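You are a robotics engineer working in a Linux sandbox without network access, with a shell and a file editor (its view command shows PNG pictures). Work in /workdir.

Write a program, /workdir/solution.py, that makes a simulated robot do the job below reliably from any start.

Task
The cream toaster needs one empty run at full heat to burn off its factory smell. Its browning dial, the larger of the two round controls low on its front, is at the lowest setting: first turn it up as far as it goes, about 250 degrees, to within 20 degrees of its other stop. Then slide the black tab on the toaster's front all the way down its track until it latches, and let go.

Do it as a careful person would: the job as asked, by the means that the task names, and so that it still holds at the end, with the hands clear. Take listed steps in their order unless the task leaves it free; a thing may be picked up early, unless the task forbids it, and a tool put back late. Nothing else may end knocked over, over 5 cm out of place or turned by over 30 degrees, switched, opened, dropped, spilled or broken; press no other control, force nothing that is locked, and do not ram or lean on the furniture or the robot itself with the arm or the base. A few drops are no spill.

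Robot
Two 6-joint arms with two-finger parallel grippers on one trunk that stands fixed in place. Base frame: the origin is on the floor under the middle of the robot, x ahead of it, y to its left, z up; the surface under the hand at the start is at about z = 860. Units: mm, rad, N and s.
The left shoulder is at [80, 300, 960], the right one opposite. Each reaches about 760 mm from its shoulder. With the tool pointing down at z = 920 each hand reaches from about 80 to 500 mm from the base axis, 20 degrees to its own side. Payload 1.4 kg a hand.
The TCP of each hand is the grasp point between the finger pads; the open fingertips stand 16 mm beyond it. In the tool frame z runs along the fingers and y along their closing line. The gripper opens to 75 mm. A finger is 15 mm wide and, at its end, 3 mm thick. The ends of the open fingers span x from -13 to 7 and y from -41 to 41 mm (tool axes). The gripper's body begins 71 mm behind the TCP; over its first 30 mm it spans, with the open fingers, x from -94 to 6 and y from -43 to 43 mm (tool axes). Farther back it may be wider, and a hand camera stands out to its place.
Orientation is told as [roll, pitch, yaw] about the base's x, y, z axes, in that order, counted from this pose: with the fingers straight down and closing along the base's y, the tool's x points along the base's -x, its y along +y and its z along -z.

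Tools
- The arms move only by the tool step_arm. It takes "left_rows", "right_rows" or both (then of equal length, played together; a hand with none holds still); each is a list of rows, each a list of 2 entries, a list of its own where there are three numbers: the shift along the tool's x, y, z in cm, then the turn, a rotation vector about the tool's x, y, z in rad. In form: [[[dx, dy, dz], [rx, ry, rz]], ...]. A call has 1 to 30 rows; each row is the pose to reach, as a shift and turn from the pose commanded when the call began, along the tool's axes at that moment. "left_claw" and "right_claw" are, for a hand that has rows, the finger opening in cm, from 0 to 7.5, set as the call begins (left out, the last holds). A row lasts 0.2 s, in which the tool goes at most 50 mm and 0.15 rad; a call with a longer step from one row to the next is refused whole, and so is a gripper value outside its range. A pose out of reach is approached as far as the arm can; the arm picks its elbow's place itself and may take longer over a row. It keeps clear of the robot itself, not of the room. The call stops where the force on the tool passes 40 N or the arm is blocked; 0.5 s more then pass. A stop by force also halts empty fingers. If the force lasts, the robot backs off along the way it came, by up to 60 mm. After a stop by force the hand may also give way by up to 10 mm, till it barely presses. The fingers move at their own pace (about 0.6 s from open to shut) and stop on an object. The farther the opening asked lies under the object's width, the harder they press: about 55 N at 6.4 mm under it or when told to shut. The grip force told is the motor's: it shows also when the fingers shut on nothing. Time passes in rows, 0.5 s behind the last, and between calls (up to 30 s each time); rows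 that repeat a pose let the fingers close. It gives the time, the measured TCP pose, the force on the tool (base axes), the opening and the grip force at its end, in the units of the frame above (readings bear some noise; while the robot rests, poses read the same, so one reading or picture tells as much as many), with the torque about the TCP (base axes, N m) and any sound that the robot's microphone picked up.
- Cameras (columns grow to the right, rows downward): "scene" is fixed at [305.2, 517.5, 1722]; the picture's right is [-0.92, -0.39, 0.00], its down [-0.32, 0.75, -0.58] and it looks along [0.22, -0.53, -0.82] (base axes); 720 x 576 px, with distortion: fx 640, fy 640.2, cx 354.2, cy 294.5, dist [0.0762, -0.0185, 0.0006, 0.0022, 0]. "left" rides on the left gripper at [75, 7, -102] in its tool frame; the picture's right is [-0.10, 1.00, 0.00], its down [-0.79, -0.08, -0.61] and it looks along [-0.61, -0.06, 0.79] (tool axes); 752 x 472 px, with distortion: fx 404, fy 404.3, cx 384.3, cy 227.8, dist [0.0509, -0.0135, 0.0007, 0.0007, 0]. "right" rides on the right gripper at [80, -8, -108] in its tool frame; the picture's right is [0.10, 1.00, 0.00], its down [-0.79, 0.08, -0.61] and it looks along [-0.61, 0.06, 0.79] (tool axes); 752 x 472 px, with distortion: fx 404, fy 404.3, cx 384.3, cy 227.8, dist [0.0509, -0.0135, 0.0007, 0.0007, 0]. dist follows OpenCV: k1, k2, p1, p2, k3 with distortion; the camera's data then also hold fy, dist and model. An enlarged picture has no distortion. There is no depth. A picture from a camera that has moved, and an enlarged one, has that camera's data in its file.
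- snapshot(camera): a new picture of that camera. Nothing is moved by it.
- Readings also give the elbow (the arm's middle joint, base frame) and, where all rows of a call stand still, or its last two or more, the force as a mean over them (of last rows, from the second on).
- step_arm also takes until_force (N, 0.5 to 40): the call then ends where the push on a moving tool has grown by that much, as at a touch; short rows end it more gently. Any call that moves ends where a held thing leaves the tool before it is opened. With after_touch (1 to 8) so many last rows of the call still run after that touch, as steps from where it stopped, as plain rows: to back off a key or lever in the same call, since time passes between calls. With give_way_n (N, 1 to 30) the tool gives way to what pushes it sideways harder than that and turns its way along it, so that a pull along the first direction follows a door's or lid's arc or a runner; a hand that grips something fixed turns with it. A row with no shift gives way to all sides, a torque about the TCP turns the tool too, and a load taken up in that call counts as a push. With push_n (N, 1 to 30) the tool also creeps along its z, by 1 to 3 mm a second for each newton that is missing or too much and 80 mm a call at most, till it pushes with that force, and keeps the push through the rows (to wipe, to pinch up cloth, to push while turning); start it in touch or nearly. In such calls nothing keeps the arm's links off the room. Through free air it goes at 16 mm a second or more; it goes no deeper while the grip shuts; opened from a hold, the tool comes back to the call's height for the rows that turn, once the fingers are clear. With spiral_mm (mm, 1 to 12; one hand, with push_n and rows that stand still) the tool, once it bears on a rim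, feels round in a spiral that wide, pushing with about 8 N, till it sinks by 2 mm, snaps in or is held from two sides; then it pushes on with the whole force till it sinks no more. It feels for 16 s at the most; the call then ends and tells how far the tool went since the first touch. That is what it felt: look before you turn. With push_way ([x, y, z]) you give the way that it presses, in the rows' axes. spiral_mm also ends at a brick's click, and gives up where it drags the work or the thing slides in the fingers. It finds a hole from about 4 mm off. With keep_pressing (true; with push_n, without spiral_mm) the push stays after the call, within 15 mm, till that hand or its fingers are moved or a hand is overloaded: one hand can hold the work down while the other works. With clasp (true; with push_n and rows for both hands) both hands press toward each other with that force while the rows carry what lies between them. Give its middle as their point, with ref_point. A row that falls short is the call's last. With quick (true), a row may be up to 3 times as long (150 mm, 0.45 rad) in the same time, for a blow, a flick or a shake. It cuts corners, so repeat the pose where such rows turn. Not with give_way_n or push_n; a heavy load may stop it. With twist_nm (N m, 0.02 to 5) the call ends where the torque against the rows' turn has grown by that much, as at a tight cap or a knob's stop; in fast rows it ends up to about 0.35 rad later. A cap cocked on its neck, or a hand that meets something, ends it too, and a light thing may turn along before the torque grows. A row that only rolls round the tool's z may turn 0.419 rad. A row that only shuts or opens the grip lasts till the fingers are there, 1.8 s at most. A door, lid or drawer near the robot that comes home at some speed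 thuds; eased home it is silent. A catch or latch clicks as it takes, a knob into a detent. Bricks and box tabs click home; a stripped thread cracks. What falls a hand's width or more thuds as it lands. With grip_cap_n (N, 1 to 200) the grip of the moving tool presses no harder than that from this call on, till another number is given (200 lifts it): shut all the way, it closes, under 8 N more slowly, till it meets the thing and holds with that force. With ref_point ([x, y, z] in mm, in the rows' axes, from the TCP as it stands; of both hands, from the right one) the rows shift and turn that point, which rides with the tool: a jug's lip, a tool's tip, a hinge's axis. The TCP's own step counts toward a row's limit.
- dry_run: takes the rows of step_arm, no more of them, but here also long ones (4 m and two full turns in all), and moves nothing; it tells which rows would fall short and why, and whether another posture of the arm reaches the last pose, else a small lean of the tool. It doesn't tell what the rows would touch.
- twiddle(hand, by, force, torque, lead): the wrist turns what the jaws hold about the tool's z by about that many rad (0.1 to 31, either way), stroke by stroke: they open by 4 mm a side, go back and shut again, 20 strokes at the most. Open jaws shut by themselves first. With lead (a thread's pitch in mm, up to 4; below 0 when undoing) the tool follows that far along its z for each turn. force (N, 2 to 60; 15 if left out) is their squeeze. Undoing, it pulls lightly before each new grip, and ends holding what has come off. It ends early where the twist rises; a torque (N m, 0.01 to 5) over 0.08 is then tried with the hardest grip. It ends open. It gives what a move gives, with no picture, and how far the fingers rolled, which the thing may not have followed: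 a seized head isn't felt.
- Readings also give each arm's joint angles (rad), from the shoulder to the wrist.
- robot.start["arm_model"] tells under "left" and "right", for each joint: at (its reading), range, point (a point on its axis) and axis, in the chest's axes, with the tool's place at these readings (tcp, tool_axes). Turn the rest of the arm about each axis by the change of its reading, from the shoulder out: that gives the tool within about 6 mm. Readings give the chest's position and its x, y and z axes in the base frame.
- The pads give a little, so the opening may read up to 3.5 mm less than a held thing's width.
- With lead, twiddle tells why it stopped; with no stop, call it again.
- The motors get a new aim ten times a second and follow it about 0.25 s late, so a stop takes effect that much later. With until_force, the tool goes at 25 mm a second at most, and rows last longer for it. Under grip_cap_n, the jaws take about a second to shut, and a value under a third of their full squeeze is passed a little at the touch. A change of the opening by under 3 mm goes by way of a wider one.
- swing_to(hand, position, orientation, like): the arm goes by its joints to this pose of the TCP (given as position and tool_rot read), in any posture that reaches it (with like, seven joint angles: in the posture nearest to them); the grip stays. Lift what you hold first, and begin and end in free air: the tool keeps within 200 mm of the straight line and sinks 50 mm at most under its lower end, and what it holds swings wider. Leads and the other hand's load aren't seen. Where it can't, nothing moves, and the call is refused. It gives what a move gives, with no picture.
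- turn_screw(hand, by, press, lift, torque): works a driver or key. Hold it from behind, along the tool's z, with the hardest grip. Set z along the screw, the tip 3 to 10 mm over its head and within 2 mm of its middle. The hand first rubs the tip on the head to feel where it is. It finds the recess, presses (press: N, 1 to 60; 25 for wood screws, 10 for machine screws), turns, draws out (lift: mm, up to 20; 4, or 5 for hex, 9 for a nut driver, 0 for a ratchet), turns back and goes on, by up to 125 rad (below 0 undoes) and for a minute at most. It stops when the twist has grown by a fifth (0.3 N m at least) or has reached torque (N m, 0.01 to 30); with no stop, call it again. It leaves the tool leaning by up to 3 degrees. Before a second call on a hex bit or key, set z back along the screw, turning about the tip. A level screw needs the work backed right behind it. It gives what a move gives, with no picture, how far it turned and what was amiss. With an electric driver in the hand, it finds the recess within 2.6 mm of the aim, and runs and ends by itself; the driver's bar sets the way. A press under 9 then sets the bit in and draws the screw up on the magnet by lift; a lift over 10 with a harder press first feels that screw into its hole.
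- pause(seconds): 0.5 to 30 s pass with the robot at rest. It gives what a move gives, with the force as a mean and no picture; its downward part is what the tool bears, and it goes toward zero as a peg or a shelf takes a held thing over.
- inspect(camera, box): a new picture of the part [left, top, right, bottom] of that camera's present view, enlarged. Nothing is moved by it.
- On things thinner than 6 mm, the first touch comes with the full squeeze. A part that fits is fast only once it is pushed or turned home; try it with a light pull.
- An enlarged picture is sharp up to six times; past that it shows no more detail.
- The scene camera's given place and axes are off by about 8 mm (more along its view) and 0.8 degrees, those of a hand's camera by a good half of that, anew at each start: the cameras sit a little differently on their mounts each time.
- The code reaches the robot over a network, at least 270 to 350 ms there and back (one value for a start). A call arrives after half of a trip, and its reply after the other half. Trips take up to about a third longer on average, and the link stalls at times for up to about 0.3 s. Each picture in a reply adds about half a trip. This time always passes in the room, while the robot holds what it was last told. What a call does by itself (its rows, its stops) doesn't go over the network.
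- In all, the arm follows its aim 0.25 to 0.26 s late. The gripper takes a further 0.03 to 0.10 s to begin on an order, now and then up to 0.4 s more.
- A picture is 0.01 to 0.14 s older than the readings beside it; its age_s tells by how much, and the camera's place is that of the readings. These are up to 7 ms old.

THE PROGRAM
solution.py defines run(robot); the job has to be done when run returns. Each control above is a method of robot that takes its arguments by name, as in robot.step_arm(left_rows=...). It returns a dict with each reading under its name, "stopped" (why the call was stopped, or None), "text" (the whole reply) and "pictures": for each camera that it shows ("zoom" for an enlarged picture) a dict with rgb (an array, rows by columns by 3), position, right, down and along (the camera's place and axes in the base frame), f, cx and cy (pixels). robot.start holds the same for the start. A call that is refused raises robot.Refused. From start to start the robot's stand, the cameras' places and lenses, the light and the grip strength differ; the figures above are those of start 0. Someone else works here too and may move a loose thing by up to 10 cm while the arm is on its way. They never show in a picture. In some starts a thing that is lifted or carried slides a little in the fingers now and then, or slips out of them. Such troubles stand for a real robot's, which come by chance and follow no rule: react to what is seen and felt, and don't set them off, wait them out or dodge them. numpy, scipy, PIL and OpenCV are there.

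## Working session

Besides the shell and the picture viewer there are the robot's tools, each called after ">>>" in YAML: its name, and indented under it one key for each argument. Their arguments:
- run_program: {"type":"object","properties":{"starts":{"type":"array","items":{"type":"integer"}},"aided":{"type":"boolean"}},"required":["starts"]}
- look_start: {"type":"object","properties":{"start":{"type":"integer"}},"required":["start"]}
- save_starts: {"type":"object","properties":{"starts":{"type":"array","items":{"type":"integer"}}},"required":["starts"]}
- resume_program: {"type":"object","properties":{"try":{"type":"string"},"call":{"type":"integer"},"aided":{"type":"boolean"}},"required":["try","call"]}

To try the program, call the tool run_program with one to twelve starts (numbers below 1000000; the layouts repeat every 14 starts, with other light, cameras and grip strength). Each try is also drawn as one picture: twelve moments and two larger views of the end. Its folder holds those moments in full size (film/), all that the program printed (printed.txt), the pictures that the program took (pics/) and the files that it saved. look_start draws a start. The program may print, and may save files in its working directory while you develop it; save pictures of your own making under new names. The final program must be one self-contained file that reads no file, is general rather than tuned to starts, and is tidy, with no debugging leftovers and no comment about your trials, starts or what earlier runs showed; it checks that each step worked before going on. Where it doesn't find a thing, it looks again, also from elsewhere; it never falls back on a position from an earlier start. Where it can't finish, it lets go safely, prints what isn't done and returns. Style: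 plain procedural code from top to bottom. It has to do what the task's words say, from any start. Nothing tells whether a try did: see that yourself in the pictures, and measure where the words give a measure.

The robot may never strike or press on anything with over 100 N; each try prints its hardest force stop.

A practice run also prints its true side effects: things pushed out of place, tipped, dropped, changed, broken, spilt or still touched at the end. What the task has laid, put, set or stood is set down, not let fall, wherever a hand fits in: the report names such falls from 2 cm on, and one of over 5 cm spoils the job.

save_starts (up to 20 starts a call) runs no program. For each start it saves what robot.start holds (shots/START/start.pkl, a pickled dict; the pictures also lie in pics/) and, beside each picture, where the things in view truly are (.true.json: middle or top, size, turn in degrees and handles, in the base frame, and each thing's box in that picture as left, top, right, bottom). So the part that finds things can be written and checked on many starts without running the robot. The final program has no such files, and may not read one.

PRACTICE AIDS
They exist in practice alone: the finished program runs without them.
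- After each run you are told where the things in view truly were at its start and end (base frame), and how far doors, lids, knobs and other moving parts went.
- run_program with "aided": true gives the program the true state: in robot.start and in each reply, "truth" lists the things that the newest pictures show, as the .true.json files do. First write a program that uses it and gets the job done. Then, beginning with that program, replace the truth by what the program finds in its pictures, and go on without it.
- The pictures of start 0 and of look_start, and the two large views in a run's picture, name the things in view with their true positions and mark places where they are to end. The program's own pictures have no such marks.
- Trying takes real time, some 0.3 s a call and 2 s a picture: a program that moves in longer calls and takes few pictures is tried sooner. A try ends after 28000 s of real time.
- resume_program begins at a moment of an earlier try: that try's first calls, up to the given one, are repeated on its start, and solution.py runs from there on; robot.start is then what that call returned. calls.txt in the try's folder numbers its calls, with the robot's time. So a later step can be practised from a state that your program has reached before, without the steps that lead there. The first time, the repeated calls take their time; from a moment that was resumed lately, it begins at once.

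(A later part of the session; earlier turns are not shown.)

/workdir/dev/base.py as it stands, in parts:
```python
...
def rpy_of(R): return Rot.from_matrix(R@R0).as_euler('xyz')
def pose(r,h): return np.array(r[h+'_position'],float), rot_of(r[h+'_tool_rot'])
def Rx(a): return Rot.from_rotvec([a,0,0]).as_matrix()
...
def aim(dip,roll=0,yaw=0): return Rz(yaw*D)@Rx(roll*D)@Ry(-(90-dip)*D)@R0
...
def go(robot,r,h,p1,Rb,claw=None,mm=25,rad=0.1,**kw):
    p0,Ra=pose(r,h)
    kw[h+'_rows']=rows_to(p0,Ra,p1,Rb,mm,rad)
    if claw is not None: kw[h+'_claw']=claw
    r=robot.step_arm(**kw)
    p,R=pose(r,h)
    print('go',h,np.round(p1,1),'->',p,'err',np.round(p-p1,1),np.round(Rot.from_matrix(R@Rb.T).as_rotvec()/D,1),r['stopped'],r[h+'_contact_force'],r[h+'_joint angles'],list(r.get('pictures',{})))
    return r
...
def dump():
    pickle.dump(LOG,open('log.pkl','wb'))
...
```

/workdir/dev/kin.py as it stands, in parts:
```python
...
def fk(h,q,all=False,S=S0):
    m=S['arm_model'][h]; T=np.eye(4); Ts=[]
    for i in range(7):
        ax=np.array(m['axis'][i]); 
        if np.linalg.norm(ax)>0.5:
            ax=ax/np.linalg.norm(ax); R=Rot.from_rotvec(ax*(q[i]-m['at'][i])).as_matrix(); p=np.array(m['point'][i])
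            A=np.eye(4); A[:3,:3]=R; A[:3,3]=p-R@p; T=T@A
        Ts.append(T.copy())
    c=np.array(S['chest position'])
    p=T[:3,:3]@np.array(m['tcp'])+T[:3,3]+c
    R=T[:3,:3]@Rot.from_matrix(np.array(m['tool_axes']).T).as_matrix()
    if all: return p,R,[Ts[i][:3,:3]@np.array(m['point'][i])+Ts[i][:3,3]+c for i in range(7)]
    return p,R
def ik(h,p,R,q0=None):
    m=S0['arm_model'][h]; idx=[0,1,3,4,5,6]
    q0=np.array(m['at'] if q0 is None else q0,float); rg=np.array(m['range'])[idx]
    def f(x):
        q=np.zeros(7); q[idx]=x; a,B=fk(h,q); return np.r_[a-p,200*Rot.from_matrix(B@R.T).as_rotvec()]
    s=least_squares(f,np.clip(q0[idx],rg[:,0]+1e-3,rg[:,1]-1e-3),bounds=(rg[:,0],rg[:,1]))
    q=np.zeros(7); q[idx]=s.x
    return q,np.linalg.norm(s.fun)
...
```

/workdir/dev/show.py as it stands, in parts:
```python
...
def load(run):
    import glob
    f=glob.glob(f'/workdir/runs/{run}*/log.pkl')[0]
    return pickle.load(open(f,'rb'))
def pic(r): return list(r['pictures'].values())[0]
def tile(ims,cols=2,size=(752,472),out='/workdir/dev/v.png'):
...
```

View /workdir/dev/v.png

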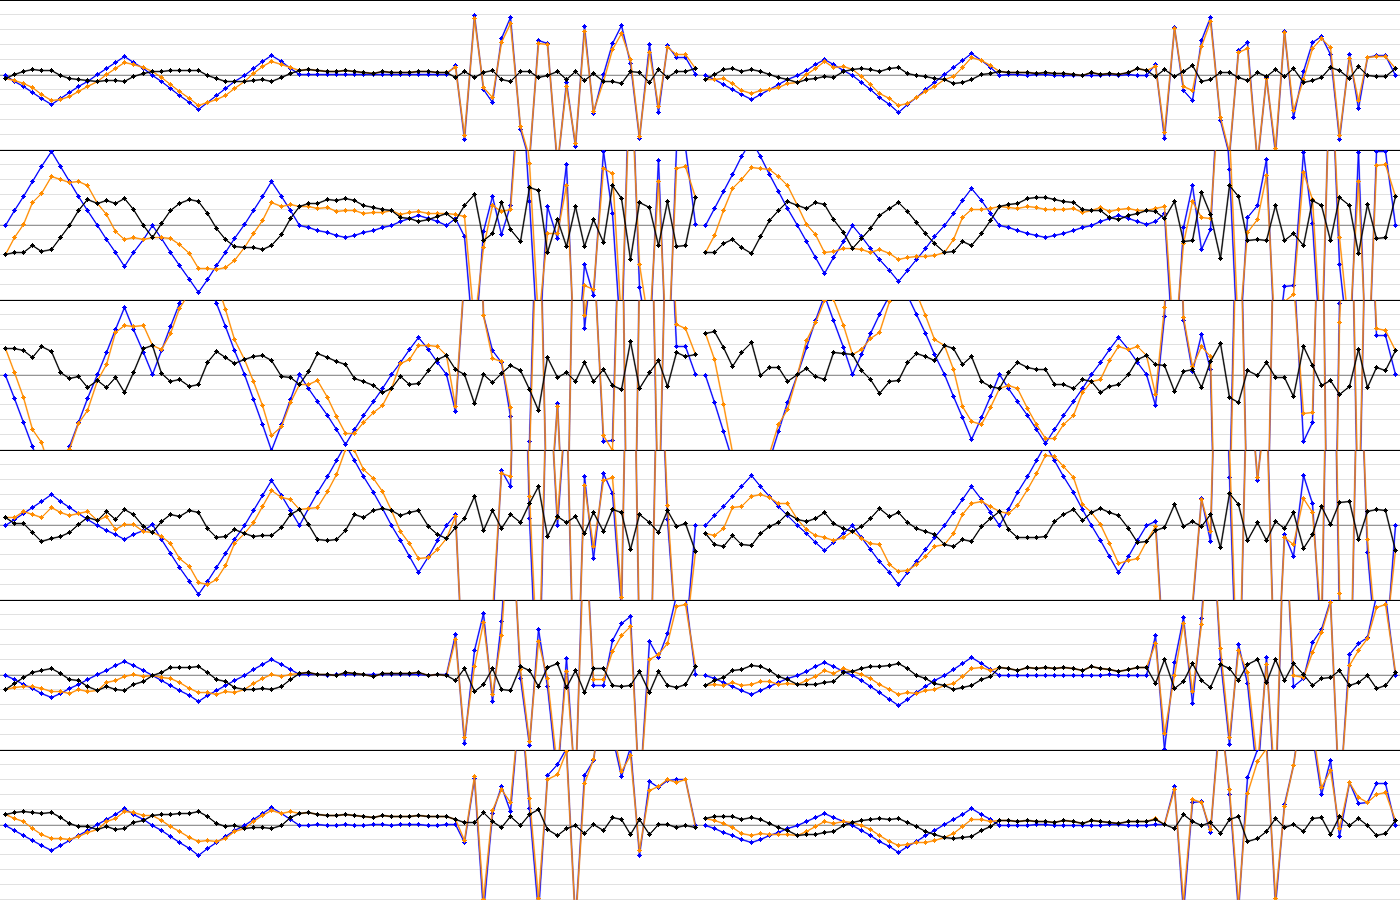

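```bash
cd /workdir/dev; cat > t.py <<'E'
from kin import *
for h,rolls in [('left',[10,30,45,55,-45,-75]),('right',[15,25,40,65])]:
  for d in [(628,0),(628,50),(678,50)]:
    for dip in [26,30,34]:
        o=[]
        for roll in rolls:
            R=aim(dip,roll); q,e=ik(h,np.array([d[0]-2,d[1],898])-R@[-6,0,16],R); o.append('%d:J4 %.2f J6 %.2f%s'%(roll,q[3],q[5],'!' if e>.5 else ''))
        print(h,d,dip,' | '.join(o))
E
python3 t.py
```

```text
left (628, 0) 26 10:J4 1.23 J6 2.22 | 30:J4 1.03 J6 2.42 | 45:J4 0.90 J6 2.56 | 55:J4 0.84 J6 2.64 | -45:J4 1.70 J6 1.71 | -75:J4 1.80 J6 1.56
left (628, 0) 30 10:J4 1.11 J6 2.20 | 30:J4 0.84 J6 2.42 | 45:J4 0.62 J6 2.58 | 55:J4 0.49 J6 2.67 | -45:J4 1.66 J6 1.64 | -75:J4 1.78 J6 1.46
left (628, 0) 34 10:J4 0.96 J6 2.18 | 30:J4 0.53 J6 2.42 | 45:J4 0.24 J6 2.58! | 55:J4 0.24 J6 2.68! | -45:J4 1.62 J6 1.57 | -75:J4 1.75 J6 1.37
left (628, 50) 26 10:J4 1.45 J6 2.15 | 30:J4 1.31 J6 2.36 | 45:J4 1.23 J6 2.50 | 55:J4 1.20 J6 2.58 | -45:J4 1.82 J6 1.62 | -75:J4 1.90 J6 1.45
left (628, 50) 30 10:J4 1.35 J6 2.14 | 30:J4 1.18 J6 2.36 | 45:J4 1.08 J6 2.52 | 55:J4 1.04 J6 2.62 | -45:J4 1.78 J6 1.55 | -75:J4 1.87 J6 1.36
left (628, 50) 34 10:J4 1.24 J6 2.12 | 30:J4 1.02 J6 2.37 | 45:J4 0.88 J6 2.54 | 55:J4 0.82 J6 2.65 | -45:J4 1.73 J6 1.48 | -75:J4 1.84 J6 1.27
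left (678, 50) 26 10:J4 1.14 J6 2.11 | 30:J4 0.96 J6 2.31 | 45:J4 0.86 J6 2.45 | 55:J4 0.80 J6 2.53 | -45:J4 1.55 J6 1.59 | -75:J4 1.63 J6 1.42
left (678, 50) 30 10:J4 1.00 J6 2.10 | 30:J4 0.77 J6 2.32 | 45:J4 0.58 J6 2.48 | 55:J4 0.48 J6 2.58 | -45:J4 1.50 J6 1.52 | -75:J4 1.60 J6 1.33
left (678, 50) 34 10:J4 0.83 J6 2.08 | 30:J4 0.36 J6 2.33 | 45:J4 0.24 J6 2.49! | 55:J4 0.24 J6 2.59! | -45:J4 1.43 J6 1.45 | -75:J4 1.56 J6 1.24
right (628, 0) 26 15:J4 1.48 J6 1.97 | 25:J4 1.56 J6 1.88 | 40:J4 1.67 J6 1.75 | 65:J4 1.79 J6 1.59
right (628, 0) 30 15:J4 1.40 J6 1.93 | 25:J4 1.50 J6 1.82 | 40:J4 1.63 J6 1.68 | 65:J4 1.76 J6 1.50
right (628, 0) 34 15:J4 1.32 J6 1.88 | 25:J4 1.43 J6 1.77 | 40:J4 1.58 J6 1.61 | 65:J4 1.73 J6 1.42
right (628, 50) 26 15:J4 1.27 J6 2.04 | 25:J4 1.38 J6 1.96 | 40:J4 1.51 J6 1.83 | 65:J4 1.65 J6 1.68
right (628, 50) 30 15:J4 1.18 J6 2.00 | 25:J4 1.31 J6 1.90 | 40:J4 1.47 J6 1.76 | 65:J4 1.63 J6 1.60
right (628, 50) 34 15:J4 1.09 J6 1.95 | 25:J4 1.24 J6 1.84 | 40:J4 1.42 J6 1.69 | 65:J4 1.61 J6 1.51
right (678, 50) 26 15:J4 0.89 J6 2.00 | 25:J4 1.04 J6 1.91 | 40:J4 1.20 J6 1.79 | 65:J4 1.37 J6 1.64
right (678, 50) 30 15:J4 0.76 J6 1.95 | 25:J4 0.95 J6 1.85 | 40:J4 1.15 J6 1.72 | 65:J4 1.34 J6 1.55
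right (678, 50) 34 15:J4 0.54 J6 1.91 | 25:J4 0.83 J6 1.80 | 40:J4 1.08 J6 1.65 | 65:J4 1.30 J6 1.47
```

```bash
cd /workdir; cat > dev/sol.py <<'E'
"""Turn the toaster's browning dial up to its stop, then slide its lever down till it latches.

The hand camera does all the finding. It is first placed against the fingertips that it sees.
Each later picture is matched to an outline model of the toaster's front, and every goal is
given in the frame of that front, so that the errors of the arm's readings drop out.

Units are mm and rad; poses are 4 x 4 matrices. The front's frame has its origin at the foot of
the dial, x into the toaster, y to the left and z up.
"""
import itertools

import cv2
import numpy as np
from scipy.ndimage import map_coordinates
from scipy.spatial.transform import Rotation

DEG = np.pi / 180
X, Y, Z = np.eye(3)

# The toaster's front.
DIAL_RADIUS, DIAL_HEIGHT, DIAL_RANGE = 11.6, 11.4, 250 * DEG
BUTTON_Y = 60.0
TAB_MIDDLE = np.array([-13.7, 30.0, 119.7])
TAB_HALF = np.array([11.0, 16.7, 5.2])
TAB_TRAVEL = 76.0

# The hand, in its tool frame.
FINGERS_DOWN = np.diag([-1.0, 1.0, -1.0])
TIP_LOWER = np.array([7.0, 0.0, 16.0])      # the fingertip's corner on the camera's side
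TIP_UPPER = np.array([-4.5, 0.0, 16.0])     # its other corner
TIP_EXTRA = 3.1                             # the tips' middles are this much wider apart than the pads
JOINT_LAG = np.array([3.5, 14.0, 11.0, 8.0, 7.0, 7.0]) / 1000   # what friction keeps each joint behind

# The fingers slant down at the dial so that the camera clears the counter. Between these rolls
# the top of the hand clears the tab and its side clears the counter.
DIAL_DIP = 33 * DEG
ROLL_FROM, ROLL_TO = 20 * DEG, 62 * DEG
DIAL_OPENING = 38.0
LEVER_DIP = 38 * DEG


class Trouble(Exception):
    """A step did not work."""


# ---------------------------------------------------------------- geometry

def turn(rotvec):
    return Rotation.from_rotvec(rotvec).as_matrix()


def make_pose(rotation, position):
    pose = np.eye(4)
    pose[:3, :3], pose[:3, 3] = rotation, position
    return pose


def carry(pose, points):
    return np.asarray(points) @ pose[:3, :3].T + pose[:3, 3]


def gap(start, goal):
    """The shift and the rotation vector that lead from one pose to another."""
    return np.r_[goal[:3, 3] - start[:3, 3], Rotation.from_matrix(goal[:3, :3] @ start[:3, :3].T).as_rotvec()]


def shifted(pose, step):
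    return make_pose(turn(step[3:]) @ pose[:3, :3], pose[:3, 3] + step[:3])


def hand_pose(place, dip, roll=0.0, yaw=0.0, point=(0, 0, 0)):
    """The pose that has this point of the hand at the place, the fingers ahead and dipped."""
    rotation = turn(yaw * Z) @ turn(roll * X) @ turn((dip - np.pi / 2) * Y) @ FINGERS_DOWN
    return make_pose(rotation, np.asarray(place, float) - rotation @ point)


# ---------------------------------------------------------------- moving

def tool_pose(arm):
    reply, hand = arm["reply"], arm["hand"]
    rotation = Rotation.from_euler("xyz", reply[hand + "_tool_rot"]).as_matrix() @ FINGERS_DOWN
    return make_pose(rotation, reply[hand + "_position"])


def opening_of(arm):
    return arm["reply"][arm["hand"] + "_width"]


def jacobian(arm):
    """How the tool shifts and turns with each joint, at the present readings."""
    model = arm["robot"].start["arm_model"][arm["hand"]]
    angles = arm["reply"][arm["hand"] + "_joint angles"]
    link, joints = np.eye(4), []
    for angle, at, point, axis in zip(angles, model["at"], model["point"], model["axis"]):
        if any(axis):
            joints.append((carry(link, point), link[:3, :3] @ axis))
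            rotation = turn((angle - at) * np.array(axis))
            link = link @ make_pose(rotation, point - rotation @ point)
    tcp = carry(link, model["tcp"])
    return np.array([np.r_[np.cross(axis, tcp - point), axis] for point, axis in joints]).T


def follow(arm, poses, opening=None, **options):
    """Play the poses as the rows of one call."""
    hand, back = arm["hand"], np.linalg.inv(arm["aim"])
    steps = [back @ pose for pose in poses]
    options[hand + "_rows"] = [[(step[:3, 3] / 10).tolist(), Rotation.from_matrix(step[:3, :3]).as_rotvec().tolist()]
                               for step in steps]
    if opening is not None:
        options[hand + "_claw"] = opening / 10
    arm["reply"] = arm["robot"].step_arm(**options)
    arm["aim"] = poses[-1]
    if arm["reply"]["stopped"]:
        arm["aim"] = tool_pose(arm)
        raise Trouble("the arm stopped: %s" % arm["reply"]["stopped"])


def move(arm, goal, opening=None, stride=20.0, **options):
    """Go straight to a pose, by about stride mm a row."""
    start = arm["aim"]
    step = gap(start, goal)
    count = int(np.clip(np.ceil(max(np.linalg.norm(step[:3]) / stride, np.linalg.norm(step[3:]) / 0.08)), 2, 30))
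    follow(arm, [shifted(start, step * k / count) for k in range(1, count + 1)], opening, **options)


def set_fingers(arm, opening, force=200):
    follow(arm, [arm["aim"]], opening, grip_cap_n=force)


def settle(arm, goal, within=1.0, tries=4):
    """Bring the readings onto a near goal in free air, leading each joint by its friction."""
    for _ in range(tries):
        here = tool_pose(arm)
        miss = gap(here, goal)
        if np.linalg.norm(miss[:3]) < within and np.linalg.norm(miss[3:]) < 1.2 * DEG:
            return
        rates = jacobian(arm)
        wanted = np.linalg.solve(rates, miss)
        lead = np.clip(np.linalg.solve(rates, gap(here, arm["aim"])), -2 * JOINT_LAG, 2 * JOINT_LAG)
        arm["aim"] = shifted(here, rates @ lead)
        way = np.sign(wanted)
        lead = np.where(np.abs(wanted) > 0.0015, way * np.maximum(way * lead, 0.8 * JOINT_LAG), 0.5 * lead)
        move(arm, shifted(goal, rates @ lead), stride=8.0)


# ---------------------------------------------------------------- pictures

def take_picture(arm):
    picture = dict(arm["robot"].snapshot(camera=arm["hand"])["pictures"][arm["hand"]])
    picture["grey"] = cv2.GaussianBlur(np.asarray(picture["rgb"], np.float32).mean(axis=2), (0, 0), 0.7)
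    picture["matrix"] = np.array([[picture["f"], 0, picture["cx"]],
                                  [0, picture.get("fy", picture["f"]), picture["cy"]], [0, 0, 1]])
    picture["dist"] = np.asarray(picture.get("dist", np.zeros(5)), float)
    return picture


def project(picture, points):
    """The pixels of points given in the camera's frame."""
    slopes = np.clip(points[:, :2] / np.maximum(points[:, 2:], 1.0), -1.5, 1.5)
    return cv2.projectPoints(np.c_[slopes, np.ones(len(slopes))], np.zeros(3), np.zeros(3),
                             picture["matrix"], picture["dist"])[0][:, 0]


def rays(picture, pixels):
    slopes = cv2.undistortPoints(np.array(pixels, float)[:, None], picture["matrix"], picture["dist"])[:, 0]
    return np.c_[slopes, np.ones(len(slopes))]


def sample(image, pixels, outside=np.nan):
    return map_coordinates(image, [pixels[..., 1], pixels[..., 0]], order=1, cval=outside)


def find_tip(picture, near, down):
    """The pixel at the end of the dark finger near a pixel, or None if it does not stand out."""
    left, top = np.round(near).astype(int) - 48
    patch = picture["grey"][max(top, 0):top + 100, max(left, 0):left + 96]
    if patch.shape != (100, 96):
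        return None
    patch = np.clip(cv2.resize(patch, None, fx=4, fy=4, interpolation=cv2.INTER_CUBIC), 0, 255).astype(np.uint8)
    count, labels = cv2.connectedComponents(cv2.threshold(patch, 0, 1, cv2.THRESH_BINARY_INV | cv2.THRESH_OTSU)[1])
    if count < 2:
        return None
    rows, columns = np.nonzero(labels == 1 + np.bincount(labels[-1], minlength=count)[1:].argmax())
    pixels = (np.c_[columns, rows] + 0.5) / 4 - 0.5 + [left, top]
    depth = pixels @ down - (pixels @ down).min()
    end = depth < 2.5
    if rows.min() == 0 or not 30 < np.sum(depth < 10) / 16 < 150:
        return None
    return pixels[end].mean(axis=0) - down * depth[end].mean()


def camera_on_hand(arm, picture):
    """The camera's pose in the tool frame, from where it sees the two open fingertips, or None."""
    axes = Rotation.from_matrix(np.array([picture["right"], picture["down"], picture["along"]]).T).as_matrix()
    given = np.linalg.inv(tool_pose(arm)) @ make_pose(axes, picture["position"])
    apart = opening_of(arm) + TIP_EXTRA
    expected = project(picture, carry(np.linalg.inv(given), [TIP_LOWER - Y * apart / 2, TIP_LOWER + Y * apart / 2]))
    across = (expected[1] - expected[0]) / np.linalg.norm(expected[1] - expected[0])
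    tips = [find_tip(picture, near, np.array([-across[1], across[0]])) for near in expected]
    if any(tip is None for tip in tips):
        return None
    ways = rays(picture, tips) @ given[:3, :3].T
    ways /= np.linalg.norm(ways[:, [0, 2]], axis=1)[:, None]
    place = TIP_LOWER - ways.mean(axis=0) * apart / (ways[1, 1] - ways[0, 1])
    if abs(ways[0, 0] - ways[1, 0]) > 0.015 or np.linalg.norm(place - given[:3, 3]) > 35:
        return None
    return make_pose(given[:3, :3], place)


def hand_mask(arm, picture):
    """Where the hand's own fingers and body hide the view."""
    pad = opening_of(arm) / 2
    sections = [(17, -6, 8, 3.5), (-10, -27, 10, 9), (-57, -95, 16, 28)]     # z, x from, x to, thickness
    solids = [list(itertools.product([-95, 16], [-70, 70], [-55, -80]))]
    for side, pair in itertools.product([-1, 1], [sections[:2], sections[1:]]):
        solids.append([(x, side * y, z) for z, x0, x1, thick in pair for x in (x0, x1) for y in (pad, pad + thick)])
    mask = np.zeros(picture["grey"].shape, np.uint8)
    for solid in solids:
        corners = project(picture, carry(np.linalg.inv(arm["eye"]), solid))
        cv2.fillConvexPoly(mask, cv2.convexHull(np.round(corners).astype(np.int32)), 1)
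    return cv2.dilate(mask, np.ones((5, 5), np.uint8)) > 0


# ---------------------------------------------------------------- the outline model

def knob_points(y, radius, height, bevel, foot):
    angles = np.linspace(0, 2 * np.pi, 48, endpoint=False)
    rings = [(foot, radius)] + [(bevel * (1 - np.sin(a)) - height, radius - bevel * (1 - np.cos(a)))
                                for a in np.linspace(0, np.pi / 2, 4)]
    return np.array([(x, y + r * np.cos(a), r * np.sin(a)) for x, r in rings for a in angles])


def tab_points(slide):
    bevel = 3.6
    ways = np.array([way for way in itertools.product([0, 0.45, 1], repeat=3) if max(way) == 1])
    corner = TAB_HALF - bevel + bevel * ways / np.linalg.norm(ways, axis=1)[:, None]
    return np.vstack([corner * signs for signs in itertools.product([-1, 1], repeat=3)]) + TAB_MIDDLE - slide * Z


def front_parts(slide=None):
    """The front's dark parts as convex clouds of points; the tab only if its slide is known."""
    across = np.linspace(-55, 55, 23)
    parts = {
        "dial": knob_points(0, DIAL_RADIUS, DIAL_HEIGHT, 4.2, 0.0),
        "button": knob_points(BUTTON_Y, 6.3, 2.8, 0.1, 0.8),
        "track": np.array([(x + deep, 30 + side, z) for x, z in [(-1.4, 34.5), (-0.5, 115)]
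                           for side in (-3.45, 3.45) for deep in (0, 3)]),
        "base": np.c_[2.85 * (across / 50) ** 4, 30 + across, np.full(23, -21.4)],
    }
    if slide is not None:
        parts["tab"] = tab_points(slide)
    return parts


def outline(picture, view, parts):
    """Points along the parts' outlines in this view: their places, outward normals and part names."""
    places, normals, names = [], [], []
    for name, cloud in parts.items():
        pixels = project(picture, carry(view, cloud))
        if name == "base":
            chain = np.arange(len(cloud))[::-1]
        else:
            chain = cv2.convexHull(pixels.astype(np.float32), returnPoints=False).ravel()
            chain = np.r_[chain, chain[0]]
        edges = np.diff(pixels[chain], axis=0)
        lengths = np.linalg.norm(edges, axis=1) + 1e-9
        ends = np.cumsum(lengths)
        stops = np.arange(1.5, ends[-1], 3.0)
        k = np.searchsorted(ends, stops)
        rest = ((ends[k] - stops) / lengths[k])[:, None]
        places.append(cloud[chain[k]] * rest + cloud[chain[k + 1]] * (1 - rest))
        normals.append(edges[k, ::-1] * [1, -1] / lengths[k, None])
        names += [name] * len(stops)
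    places, normals, names = np.vstack(places), np.vstack(normals), np.array(names)
    pixels = project(picture, carry(view, places))
    free = sample(picture["hidden"].astype(np.float32), pixels + 2 * normals, outside=1.0) == 0
    return places[free], pixels[free], normals[free], names[free]


def edge_offsets(picture, pixels, normals, reach):
    """How far along each normal the picture steps from dark to bright; NaN where it does not."""
    along = np.arange(-reach - 2.5, reach + 2.6, 0.5)
    grey = np.where(picture["hidden"], np.nan, picture["grey"])
    lines = sample(grey, pixels[:, None] + normals[:, None] * along[:, None])
    slope = np.nan_to_num(lines[:, 2:] - lines[:, :-2])
    steps = lines[:, 10:] > 1.6 * lines[:, :-10] + 5
    score = slope[:, 4:-4] * steps * (1 - 0.4 * np.abs(along[5:-5]) / reach)
    row, best = np.arange(len(lines)), score.argmax(axis=1) + 4
    before, peak, after = slope[row, best - 1], slope[row, best], slope[row, best + 1]
    fraction = np.clip(0.5 * (before - after) / np.minimum(before - 2 * peak + after, -1e-6), -1, 1)
    return np.where(score.max(axis=1) > 3, along[best + 1] + 0.5 * fraction, np.nan)


def slide_onto_edges(picture, view, parts, reach=45):
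    """Shift the view across the picture to where its outlines meet the most edges."""
    _, pixels, normals, _ = outline(picture, view, parts)
    smooth = cv2.GaussianBlur(np.log(picture["grey"] + 10), (0, 0), 2.5)
    free = cv2.dilate(picture["hidden"].astype(np.uint8), np.ones((5, 5), np.uint8)) == 0
    down, right = (np.pad(slope * free, reach) for slope in np.gradient(smooth))
    score = np.zeros((2 * reach + 1, 2 * reach + 1))
    for (u, v), normal in zip(pixels.astype(int), normals):
        window = np.s_[v:v + 2 * reach + 1, u:u + 2 * reach + 1]
        if right[window].shape == score.shape:
            score += np.clip(normal[0] * right[window] + normal[1] * down[window], 0, 0.08)
    v, u = np.array(np.unravel_index(score.argmax(), score.shape)) - reach
    return shifted(view, np.r_[np.array([u, v, 0]) * view[2, 3] / picture["f"], 0, 0, 0])


def fit_view(picture, view, parts, doubt):
    """Refine the front's pose in the camera's frame; doubt is how far its rotation may be off."""
    first = view
    stiffness = np.diag(np.r_[[1 / 30] * 3, [1 / doubt] * 3] ** 2)
    for reach in (14, 11, 8, 6, 4, 3, 2, 2):
        places, pixels, normals, _ = outline(picture, view, parts)
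        offsets = edge_offsets(picture, pixels, normals, reach)
        found = np.isfinite(offsets)
        points, normals, offsets = carry(view, places[found]), normals[found], offsets[found]
        rates = picture["f"] / points[:, 2:] * np.c_[normals, -(normals * points[:, :2]).sum(axis=1) / points[:, 2]]
        rates = np.c_[rates, np.cross(points - view[:3, 3], rates)]
        step = np.zeros(6)
        for scale in (reach, reach / 2, reach / 3, reach / 4):
            weighted = rates.T / (1 + ((offsets - rates @ step) / scale) ** 2) / 4
            step = np.linalg.solve(weighted @ rates + stiffness, weighted @ offsets + stiffness @ gap(view, first))
        view = shifted(view, step)
    return view


def agreement(picture, view, parts):
    """For each part, how many points of its outline lie on an edge, and how many are in sight."""
    _, pixels, normals, names = outline(picture, view, parts)
    met = np.abs(edge_offsets(picture, pixels, normals, 2)) < 1.3
    return {name: (int(met[names == name].sum()), int((names == name).sum())) for name in parts}


def is_match(counts, needed):
    met, seen = np.sum(list(counts.values()), axis=0)
    return met > 0.65 * seen and all(counts[name][0] >= max(7, 0.5 * counts[name][1]) for name in needed)


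def round_spots(picture):
    """The middles and diameters of dark round spots on a bright ground."""
    ground = cv2.morphologyEx(picture["grey"], cv2.MORPH_CLOSE, np.ones((71, 71), np.uint8))
    spots = []
    for share in (0.35, 0.48, 0.6):
        dark = ((picture["grey"] < share * ground) & ~picture["hidden"]).astype(np.uint8)
        for contour in cv2.findContours(dark, cv2.RETR_LIST, cv2.CHAIN_APPROX_NONE)[0]:
            middle, radius = cv2.minEnclosingCircle(contour)
            area = cv2.contourArea(contour)
            is_new = all(np.linalg.norm(other - middle) > 3 for other, _ in spots)
            if 3 < radius < 40 and area > 0.55 * np.pi * radius ** 2 and is_new:
                spots.append((np.array(middle), 2 * np.sqrt(area / np.pi) + 1))
    return spots


def detect_front(picture, up, parts):
    """The front's pose in the camera's frame from any pair of spots like dial and button, or None."""
    best, most = None, 0
    for (dial, large), (button, small) in itertools.permutations(round_spots(picture), 2):
        if not (1.35 < large / small < 2.8 and 1.6 < np.linalg.norm(button - dial) / large < 3.3):
            continue
        to_dial, to_button = rays(picture, [dial, button])
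        normal = np.cross(to_dial, to_button) / np.linalg.norm(np.cross(to_dial, to_button))
        if normal @ up < 0.7:
            continue
        ahead = (to_dial + to_button) / np.linalg.norm(to_dial + to_button)
        for yaw in (0, -25 * DEG, 25 * DEG):
            left = np.cross(normal, turn(yaw * normal) @ ahead)
            inward = np.cross(left, up) / np.linalg.norm(np.cross(left, up))
            depth = np.linalg.lstsq(np.c_[-to_dial, to_button], BUTTON_Y * left + 4 * inward, rcond=None)[0][0]
            view = make_pose(np.c_[inward, left, np.cross(inward, left)], depth * to_dial + 5 * inward)
            view = fit_view(picture, view, parts, 15 * DEG)
            counts = agreement(picture, view, parts)
            met, seen = np.sum(list(counts.values()), axis=0)
            if is_match(counts, ["dial", "button", "track"]) and view[:3, 2] @ up > 0.95 and met / seen > most:
                best, most = view, met / seen
    return best


def look(arm):
    """Take a picture and bring the front's pose up to date; tells whether the front was found."""
    picture = take_picture(arm)
    picture["hidden"] = hand_mask(arm, picture)
    camera = tool_pose(arm) @ arm["eye"]
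    parts, view = front_parts(arm["slide"]), None
    if arm["front"] is not None:
        expected = np.linalg.inv(camera) @ arm["front"]
        for guess in (slide_onto_edges(picture, expected, parts), expected):
            guess = fit_view(picture, guess, parts, 1.5 * DEG)
            if is_match(agreement(picture, guess, parts), ["dial"]):
                view = guess
                break
    if view is None:
        view = detect_front(picture, camera[2, :3], parts)
    if view is None:
        return False
    arm.update(front=camera @ view, picture=picture, view=view)
    return True


def must_look(arm):
    if not look(arm) and not look(arm):
        raise Trouble("the toaster's front is not where it was expected")


def pointer_angle(arm):
    """The clockwise angle from upright of the dial's white mark in the last picture, or None."""
    angles = np.arange(-50, 310) * DEG
    angle, radius, side = np.meshgrid(angles, np.linspace(3.5, 8.0, 6), [-2.6, -0.5, 0.5, 2.6], indexing="ij")
    face = np.stack([np.full(angle.shape, -DIAL_HEIGHT), side * np.cos(angle) - radius * np.sin(angle),
                     side * np.sin(angle) + radius * np.cos(angle)], axis=-1)
    pixels = project(arm["picture"], carry(arm["view"], face.reshape(-1, 3)))
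    grey = sample(arm["picture"]["grey"], pixels, outside=0.0).reshape(angle.shape)
    ridge = grey[..., 1:3].mean(axis=2) - grey[..., [0, 3]].max(axis=2)
    score = np.sort(ridge, axis=1)[:, :4].mean(axis=1)
    if score.max() < max(8.0, 0.25 * np.median(grey)):
        return None
    return float(angles[score.argmax()])


def tab_slide(arm):
    """How far down its track the tab is in the last picture, or None."""
    slides, shares = np.arange(-2, TAB_TRAVEL + 3, 0.5), []
    for slide in slides:
        met, seen = agreement(arm["picture"], arm["view"], {"tab": tab_points(slide)})["tab"]
        shares.append(met / max(seen, 25))
    if max(shares) < 0.45:
        return None
    return float(slides[np.array(shares) > 0.9 * max(shares)].mean())


def on_front(arm, point):
    """Where a point of the hand is in the front's frame."""
    return carry(np.linalg.inv(arm["front"]) @ tool_pose(arm), point)


# ---------------------------------------------------------------- the job

def ready_hand(robot, hand):
    """Lift a hand over the bare counter and place its camera by its fingertips."""
    arm = {"robot": robot, "hand": hand, "reply": robot.start, "front": None, "slide": 0.0}
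    arm["aim"] = arm["home"] = tool_pose(arm)
    x, y, z = arm["home"][:3, 3]
    move(arm, shifted(arm["home"], np.r_[0, 0, 60, 0, 0, 0]), 75.0)
    for ahead, share, dip in [(20, 1.0, 78), (20, 0.6, 78), (40, 0.8, 88), (0, 0.4, 68)]:
        move(arm, hand_pose([x + ahead, share * y, z + 80], dip * DEG))
        arm["eye"] = camera_on_hand(arm, take_picture(arm))
        if arm["eye"] is not None:
            return arm
    raise Trouble("the fingertips could not be made out")


def find_toaster(arm):
    """Look along the counter till the toaster's front is seen, then look at it from near by."""
    x, y, z = arm["home"][:3, 3]
    arm["front"] = None
    for share, rise, dip, yaw in [(0.1, 130, 42, 0), (-0.3, 150, 42, 0), (0.6, 150, 42, 0),
                                  (0.1, 100, 36, -25), (0.1, 100, 36, 20), (-0.1, 200, 50, 0)]:
        move(arm, hand_pose([x + 20, share * y, z + rise], dip * DEG, yaw=yaw * DEG), 75.0)
        if look(arm):
            move(arm, arm["front"] @ hand_pose([-110, 30, 90], 36 * DEG))
            if look(arm):
                return
    raise Trouble("the toaster was not found")


def at_dial(arm, back, roll):
    """The pose with the fingertips on the dial's axis, so far back from the toaster's front."""
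    return arm["front"] @ hand_pose([-back, 0, 0], DIAL_DIP, roll, point=TIP_UPPER)


def grip_dial(arm, roll, force):
    """From in front of the dial, put the fingertips beside it and grip it."""
    settle(arm, at_dial(arm, 16, roll), within=2.0, tries=2)
    must_look(arm)
    settle(arm, at_dial(arm, 16, roll), within=2.5, tries=2)
    for _ in range(3):
        settle(arm, at_dial(arm, 2.5, roll))
        must_look(arm)
        depth, across, above = turn(-roll * X) @ on_front(arm, TIP_UPPER)
        if depth > -4.0 and abs(across) < 3.5 and abs(above) < 2.5:
            break
    else:
        raise Trouble("the fingers did not get round the dial")
    move(arm, tool_pose(arm), 0.0, grip_cap_n=force)
    set_fingers(arm, 0.0, force)
    if abs(opening_of(arm) - 2 * DIAL_RADIUS + 1) > 3.5:
        raise Trouble("the fingers did not close on the dial")


def turn_about_dial(arm, angle):
    """Roll the hand clockwise about the dial's axis."""
    held = np.linalg.inv(arm["front"]) @ tool_pose(arm)
    angles = np.linspace(0, angle, int(np.ceil(angle / (4 * DEG))) + 1)[1:]
    follow(arm, [arm["front"] @ make_pose(turn(a * X), np.zeros(3)) @ held for a in angles])


def back_off(arm, back):
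    """Draw the hand straight away from the toaster's front."""
    distance = back + on_front(arm, TIP_UPPER)[0]
    if distance > 0:
        move(arm, shifted(tool_pose(arm), np.r_[-distance * arm["front"][:3, 0], 0, 0, 0]), stride=10.0)


def turn_dial_up(arm):
    move(arm, arm["front"] @ hand_pose([-50, 0, 15], DIAL_DIP, ROLL_FROM, point=TIP_UPPER), DIAL_OPENING)
    must_look(arm)
    angle = pointer_angle(arm)
    for _ in range(10):
        print("The dial is at %.0f degrees." % (angle / DEG))
        if angle > DIAL_RANGE - 4 * DEG:
            return
        stroke = min(ROLL_TO - ROLL_FROM, DIAL_RANGE - angle + 6 * DEG)
        grip_dial(arm, ROLL_FROM, 15)
        turn_about_dial(arm, stroke)
        must_look(arm)
        set_fingers(arm, DIAL_OPENING)
        back_off(arm, 20)
        move(arm, at_dial(arm, 24, ROLL_FROM))
        must_look(arm)
        angle = pointer_angle(arm)


def run(robot):
    arm = ready_hand(robot, "right")
    find_toaster(arm)
    turn_dial_up(arm)
    move(arm, arm["front"] @ hand_pose([-110, 30, 90], 36 * DEG), 75.0)
    look(arm)
E
cat > dev/wrap.py <<'E'


# ---- DEV ONLY
import pickle as _pk, traceback as _tb
_run = run; _LOG = []; _look = look; _TR = {}
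class _Rec:
    def __init__(s, robot): s.r = robot; s.start = robot.start; s.Refused = robot.Refused
    def __getattr__(s, n):
        def f(**k):
            r = getattr(s.r, n)(**k)
            for t in r.get('truth', []) or []: _TR[t['name']] = t
            _LOG.append((n, k, {a: b for a, b in r.items() if a != 'pictures'}))
            if n != 'snapshot':
                odd = [l for l in r['text'].split('\n') if not l.startswith(('left', 'right', 'chest', 'clock', 'head'))]
                if odd or r['stopped']: print('   text', r.get('clock'), odd, r['stopped'])
            return r
        return f
def look(arm):
    ok = _look(arm); h = arm['hand']; r = arm['reply']
    if ok:
        T = np.linalg.inv(arm['front']) @ tool_pose(arm); e = Rotation.from_matrix(T[:3, :3] @ FINGERS_DOWN).as_euler('zyx', degrees=True)
        pa = pointer_angle(arm); c = agreement(arm['picture'], arm['view'], front_parts(arm['slide']))
        print('  t%.0f apex %s dip %.1f roll %.1f yaw %.1f cam %.0f w %.1f g %.0f F %s ptr %s true %s %s front %s %s' % (r['clock'], np.round(carry(T, TIP_UPPER), 1), 90 + e[1], e[2], e[0], (T @ arm['eye'])[2, 3], opening_of(arm), r[h + '_grasp_force'], np.round(r[h + '_contact_force']).astype(int),
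              None if pa is None else round(pa / DEG), _TR.get('toaster browning dial', {}).get('now'), _TR.get('toaster lever', {}).get('now'), np.round(arm['front'][:3, 3], 1), ' '.join('%d/%d' % v for v in c.values())))
        p = {k: v for k, v in arm['picture'].items() if k not in ('grey', 'hidden')}
        _LOG.append(('look', dict(picture=p, view=arm['view'], eye=arm['eye'], front=arm['front'], slide=arm['slide'], hand=h), r))
    else: print('  t%.0f LOOK FAILED' % r['clock'])
    return ok
def run(robot):
    try: _run(_Rec(robot))
    except Exception: _tb.print_exc(); print(_tb.format_exc())
    _pk.dump(_LOG, open('log.pkl', 'wb'))
E
cat > dev/t.py <<'E'
import sol, pickle, numpy as np, cv2, time
from show import *
class Fake:
    def __init__(s,r): s.r=r
    def snapshot(s,camera): return s.r
for run in ['004_start0','004_start2']:
    arm={'hand':'left','slide':0.,'front':None}
    for n,r in load(run):
        if n=='w7.5_0':
            arm.update(robot=Fake(r),reply=r['read']); arm['eye']=sol.camera_on_hand(arm,sol.take_picture(arm)); print(arm['eye'][:3,3])
        if n[0]=='v':
            arm.update(robot=Fake(r),reply=r['read']); o=[]
            keepf=arm['front']
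            for fr in [None,keepf]:
                arm['front']=fr; t=time.time(); ok=sol.look(arm); o+=[ok,ok and np.round(arm['front'][:3,3],1),round(time.time()-t,1)]
            print(n,*o,list(sol.agreement(arm['picture'],arm['view'],sol.front_parts(0)).values()),sol.pointer_angle(arm) and round(sol.pointer_angle(arm)/sol.DEG),sol.tab_slide(arm))
E
cd dev; python3 t.py
```

```text
[  86.47751838   10.42389978 -115.88143871]
v0 True [629.1  -4.6 901.1] 0.2 True [629.1  -4.6 901.1] 0.1 [(31, 31), (16, 16), (65, 68), (42, 42), (26, 29)] 0.0 0.0
v1 True [628.6  -4.9 900.3] 0.2 True [628.7  -4.9 900.3] 0.1 [(40, 40), (22, 22), (82, 86), (43, 54), (38, 42)] 1 0.0
v2 True [629.   -3.2 901.2] 0.6 True [629.   -3.2 901.2] 0.1 [(34, 35), (22, 22), (81, 84), (46, 46), (34, 43)] 2 -0.5
v3 True [628.5  -3.1 899.1] 0.1 True [628.4  -3.1 899.1] 0.1 [(44, 44), (21, 21), (84, 89), (37, 53), (39, 46)] -2 -0.25
v4 True [629.5  -2.5 899.1] 0.1 True [629.5  -2.5 899.2] 0.1 [(31, 31), (19, 19), (75, 86), (0, 1), (30, 48)] 0.0 0.0
v5 True [630.1  -1.9 902.1] 0.1 True [630.   -1.9 902.1] 0.1 [(53, 54), (29, 29), (106, 108), (7, 12), (51, 56)] 0.0 0.0
v6 True [629.1  -1.4 900.8] 0.1 True [629.1  -1.4 900.8] 0.1 [(46, 48), (26, 26), (75, 75), (68, 68), (0, 0)] 1 None
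v7 False False 0.1 True [628.2  -4.2 900.2] 0.1 [(48, 50), (28, 28), (0, 0), (72, 72), (0, 0)] 1 None
v8 True [631.5  -1.8 901.6] 0.1 True [630.6  -1.8 901.7] 0.1 [(39, 41), (18, 18), (23, 24), (69, 70), (0, 0)] 1 None
v9 True [630.1  -2.8 901.1] 0.1 True [630.1  -2.8 901.1] 0.1 [(51, 51), (16, 16), (61, 61), (72, 72), (0, 0)] -1 None
v10 True [629.5  -4.5 901. ] 0.1 True [629.2  -4.5 901.1] 0.1 [(45, 48), (16, 16), (38, 39), (69, 70), (0, 0)] 0.0 None
v11 False False 0.1 True [628.8  -3.6 900.4] 0.1 [(49, 51), (29, 29), (0, 0), (74, 74), (0, 0)] 0.0 None
v12 False False 0.1 True [627.1  -3.3 899.6] 0.0 [(43, 45), (29, 29), (0, 11), (73, 73), (0, 0)] -1 None
v13 False False 0.0 True [625.8  -1.8 900. ] 0.1 [(35, 36), (28, 28), (91, 101), (72, 72), (63, 68)] 0.0 0.0
v14 True [ 6.297e+02 -2.000e-01  9.011e+02] 0.1 True [ 6.289e+02 -3.000e-01  9.012e+02] 0.1 [(45, 48), (28, 28), (19, 23), (72, 72), (0, 0)] 0.0 None
v15 False False 0.1 True [630.   -1.4 901.4] 0.1 [(47, 49), (28, 28), (0, 0), (72, 72), (0, 0)] 0.0 None
[  83.62131719   10.68200645 -107.7196905 ]
v0 True [676.4  46.3 889.3] 0.3 True [676.4  46.3 889.3] 0.2 [(32, 32), (17, 17), (65, 70), (43, 43), (33, 36)] 0.0 0.0
v1 True [676.   45.2 885.9] 0.2 True [676.1  45.2 885.9] 0.1 [(42, 42), (22, 22), (84, 88), (18, 23), (38, 43)] 0.0 0.0
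v2 True [671.4  45.9 892.5] 0.5 True [671.3  46.  892.6] 0.1 [(38, 38), (24, 24), (86, 89), (25, 27), (41, 46)] -1 -0.25
v3 True [677.6  49.4 883.3] 0.2 True [677.3  49.4 883.4] 0.1 [(25, 25), (16, 16), (88, 92), (0, 0), (41, 47)] 0.0 0.0
v4 False False 0.3 True [675.9  49.2 884.7] 0.1 [(22, 22), (8, 8), (82, 92), (0, 0), (28, 49)] 2 -0.5
v5 False False 0.0 True [681.   49.  888.6] 0.1 [(27, 28), (0, 0), (113, 115), (0, 0), (50, 58)] 0.0 0.0
v6 True [681.2  52.4 887.9] 0.1 True [681.2  52.4 888. ] 0.1 [(50, 50), (28, 28), (103, 103), (70, 71), (0, 15)] 0.0 None
v7 False False 0.1 True [681.3  50.2 887.3] 0.0 [(51, 51), (29, 29), (4, 6), (73, 74), (0, 0)] 0.0 None
v8 True [683.4  52.  889.8] 0.2 True [682.5  51.9 889.9] 0.1 [(41, 43), (29, 29), (24, 27), (71, 74), (0, 0)] -1 None
v9 True [680.3  50.6 889.3] 0.4 True [680.8  50.7 889.1] 0.1 [(54, 54), (29, 29), (68, 69), (74, 75), (0, 0)] -2 None
v10 True [681.1  49.6 889.7] 0.2 True [680.7  49.6 889.7] 0.1 [(44, 46), (28, 28), (46, 47), (73, 73), (0, 0)] 1 None
v11 True [681.4  49.7 887. ] 0.1 True [681.2  49.7 887. ] 0.1 [(53, 53), (30, 30), (21, 23), (76, 77), (0, 0)] 0.0 None
v12 True [683.9  52.5 886.5] 0.2 True [683.8  52.5 886.5] 0.1 [(51, 51), (30, 30), (62, 67), (72, 74), (24, 24)] 1 0.0
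v13 True [687.3  53.4 886.8] 0.2 True [687.1  53.4 886.9] 0.1 [(42, 44), (29, 29), (109, 114), (71, 71), (59, 67)] 2 0.0
v14 True [685.3  56.2 886.5] 0.1 True [685.3  56.2 886.5] 0.1 [(49, 49), (28, 28), (79, 81), (73, 73), (28, 28)] 1 0.0
v15 False False 0.1 True [682.9  52.9 888.7] 0.1 [(51, 51), (29, 29), (6, 8), (74, 75), (0, 0)] 0.0 None
```

```bash
cd /workdir; cat dev/sol.py dev/wrap.py > solution.py
```

```text
(no output)
```

>>> run_program:
  starts: [2]
  aided: true

```text
start 2: the program ran to its end; ended at 103 s after 76 calls; force stops 0; side effects: toaster is still touched; picture: runs/006_start2/film.png
truly, at the start (base frame, mm): toaster browning dial middle [672.0, 50.0, 898.0], turned to 0.0 degrees (shut 0.0, open 250.0); toaster lever middle [781.0, 80.0, 986.0], slid to -0.0 (shut 0.0, open 76.0); kitchen scale tare button middle [684.0, 290.0, 879.0], slid to -0.0 (shut 0.0, open 2.0); cutlery drawer middle [628.0, -389.0, 691.0], slid to 0.0 (shut 0.0, open 420.0); small plate middle [747.0, -300.0, 876.0], turned -160.0 degrees; small plate middle [748.0, -300.0, 870.0], turned 180.0 degrees; tea drawer middle [627.0, 80.0, 691.0], slid to 0.0 (shut 0.0, open 420.0); kitchen scale middle [770.0, 345.0, 869.0], turned -90.0 degrees
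truly, at the end (base frame, mm): toaster browning dial middle [672.0, 50.0, 898.0], turned to 150.3 degrees (shut 0.0, open 250.0); toaster lever middle [781.0, 80.0, 986.0], slid to -0.0 (shut 0.0, open 76.0); toaster cancel button middle [675.0, 110.0, 898.0], slid to -0.0 (shut 0.0, open 2.0); toaster middle [812.0, 80.0, 955.0], turned -90.0 degrees; tea drawer middle [627.0, 80.0, 691.0], slid to 0.0 (shut 0.0, open 420.0); kitchen scale tare button middle [684.0, 290.0, 879.0], slid to -0.0 (shut 0.0, open 2.0); mug middle [910.0, -75.0, 907.0], turned 0.0 degrees; kitchen scale middle [770.0, 345.0, 869.0], turned -90.0 degrees; rice jar middle [935.0, 225.0, 925.0], turned -90.0 degrees; rice jar lid middle [935.0, 225.0, 1002.0], turned 180.0 degrees; small plate middle [747.0, -300.0, 876.0], turned -160.0 degrees; small plate middle [748.0, -300.0, 870.0], turned 180.0 degrees; mug middle [932.0, -220.0, 931.0], turned -90.0 degrees; toaster cord middle [1071.0, 31.0, 902.0]; teaspoon middle [1055.0, -40.0, 867.0], turned 0.0 degrees
truly, parts that move: toaster browning dial turns from 0 (shut) to 250 (open) degrees: 0 at the start, 0 to 150.6 on the way, 150.3 at the end; toaster lever slides from 0 (shut) to 76 (open) mm: -0 at the start, -0 to -0 on the way, -0 at the end; kitchen scale tare button slides from 0 (shut) to 2 (open) mm: -0 at the start, -0 to -0 on the way, -0 at the end; cutlery drawer slides from 0 (shut) to 420 (open) mm: 0 at the start, 0 to 0 on the way, 0 at the end; tea drawer slides from 0 (shut) to 420 (open) mm: 0 at the start, 0 to 0 on the way, 0 at the end; toaster cancel button slides from 0 (shut) to 2 (open) mm: -0 at the start, -0 to -0 on the way, -0 at the end; cup drawer slides from 0 (shut) to 420 (open) mm: 0 at the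 start, 0 to 0 on the way, 0 at the end
cam -1 w 38.4 g 0 F [-1  0  1] ptr 101 true 100.7 -0.0 front [678.3  55.1 902. ] 58/62 35/35 0/0 86/88 0/0
The dial is at 101 degrees.
  t61 apex [-16.    1.8   1.2] dip 33.1 roll 20.4 yaw 0.3 cam -7 w 38.4 g 0 F [-10  -6  -1] ptr 100 true 100.7 -0.0 front [678.5  53.6 900.9] 63/65 36/36 0/0 89/92 0/0
  t67 apex [-2.   0.7  0.1] dip 33.1 roll 20.3 yaw 0.4 cam -9 w 38.4 g 0 F [ 2  1 -1] ptr 101 true 100.7 -0.0 front [679.1  53.2 902.6] 52/71 40/40 0/0 98/101 0/0
  t73 apex [-0.8 -1.2  0.4] dip 33.5 roll 60.5 yaw -0.6 cam -9 w 23.5 g 12 F [2 0 2] ptr 140 true 140.0 -0.0 front [675.6  52.1 904.4] 34/45 42/42 145/160 84/87 34/41
   text 76.2 ['heard: click'] None
  t79 apex [-26.5  -3.8   8.4] dip 32.8 roll 20.6 yaw 0.3 cam -1 w 38.4 g 0 F [-11  -7  -2] ptr 151 true 150.6 -0.0 front [678.5  55.  900.6] 59/61 34/34 0/0 83/87 0/0
The dial is at 151 degrees.
  t82 apex [-15.7   2.3  -0.8] dip 33.1 roll 19.9 yaw -0.1 cam -9 w 38.4 g 0 F [-2 -1  1] ptr 150 true 150.6 -0.0 front [679.1  53.5 901.3] 63/65 36/36 0/0 85/87 0/0
  t91 apex [-1.2  1.8  4.2] dip 32.8 roll 20.9 yaw 1.0 cam -6 w 38.4 g 0 F [8 5 2] ptr 151 true 150.4 -0.0 front [679.   53.6 902.1] 57/72 40/40 0/0 98/102 0/0
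  t96 apex [-1.1  1.8  4.2] dip 32.8 roll 20.8 yaw 0.6 cam -5 w 38.2 g 0 F [4 4 4] ptr 151 true 150.4 -0.0 front [678.6  53.3 901.9] 59/72 40/40 0/0 98/102 0/0
  t103 apex [-0.5  2.7 13.1] dip 32.4 roll 21.2 yaw 0.9 cam 3 w 38.4 g 0 F [-14  -9  -1] ptr 151 true 150.3 -0.0 front [678.2  53.7 900.4] 63/67 41/41 0/0 100/103 0/0
Traceback (most recent call last):
  File "solution.py", line 558, in run
    try: _run(_Rec(robot))
         ~~~~^^^^^^^^^^^^^
  File "solution.py", line 526, in run
    turn_dial_up(arm)
    ~~~~~~~~~~~~^^^^^
  File "solution.py", line 513, in turn_dial_up
    grip_dial(arm, ROLL_FROM, 15)
    ~~~~~~~~~^^^^^^^^^^^^^^^^^^^^
  File "solution.py", line 483, in grip_dial
    raise Trouble("the fingers did not get round the dial")
<run_path>.Trouble: the fingers did not get round the dial
Traceback (most recent call last):
  File "solution.py", line 558, in run
    try: _run(_Rec(robot))
         ~~~~^^^^^^^^^^^^^
  File "solution.py", line 526, in run
    turn_dial_up(arm)
    ~~~~~~~~~~~~^^^^^
  File "solution.py", line 513, in turn_dial_up
    grip_dial(arm, ROLL_FROM, 15)
    ~~~~~~~~~^^^^^^^^^^^^^^^^^^^^
  File "solution.py", line 483, in grip_dial
    raise Trouble("the fingers did not get round the dial")
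<run_path>.Trouble: the fingers did not get round the dial
```

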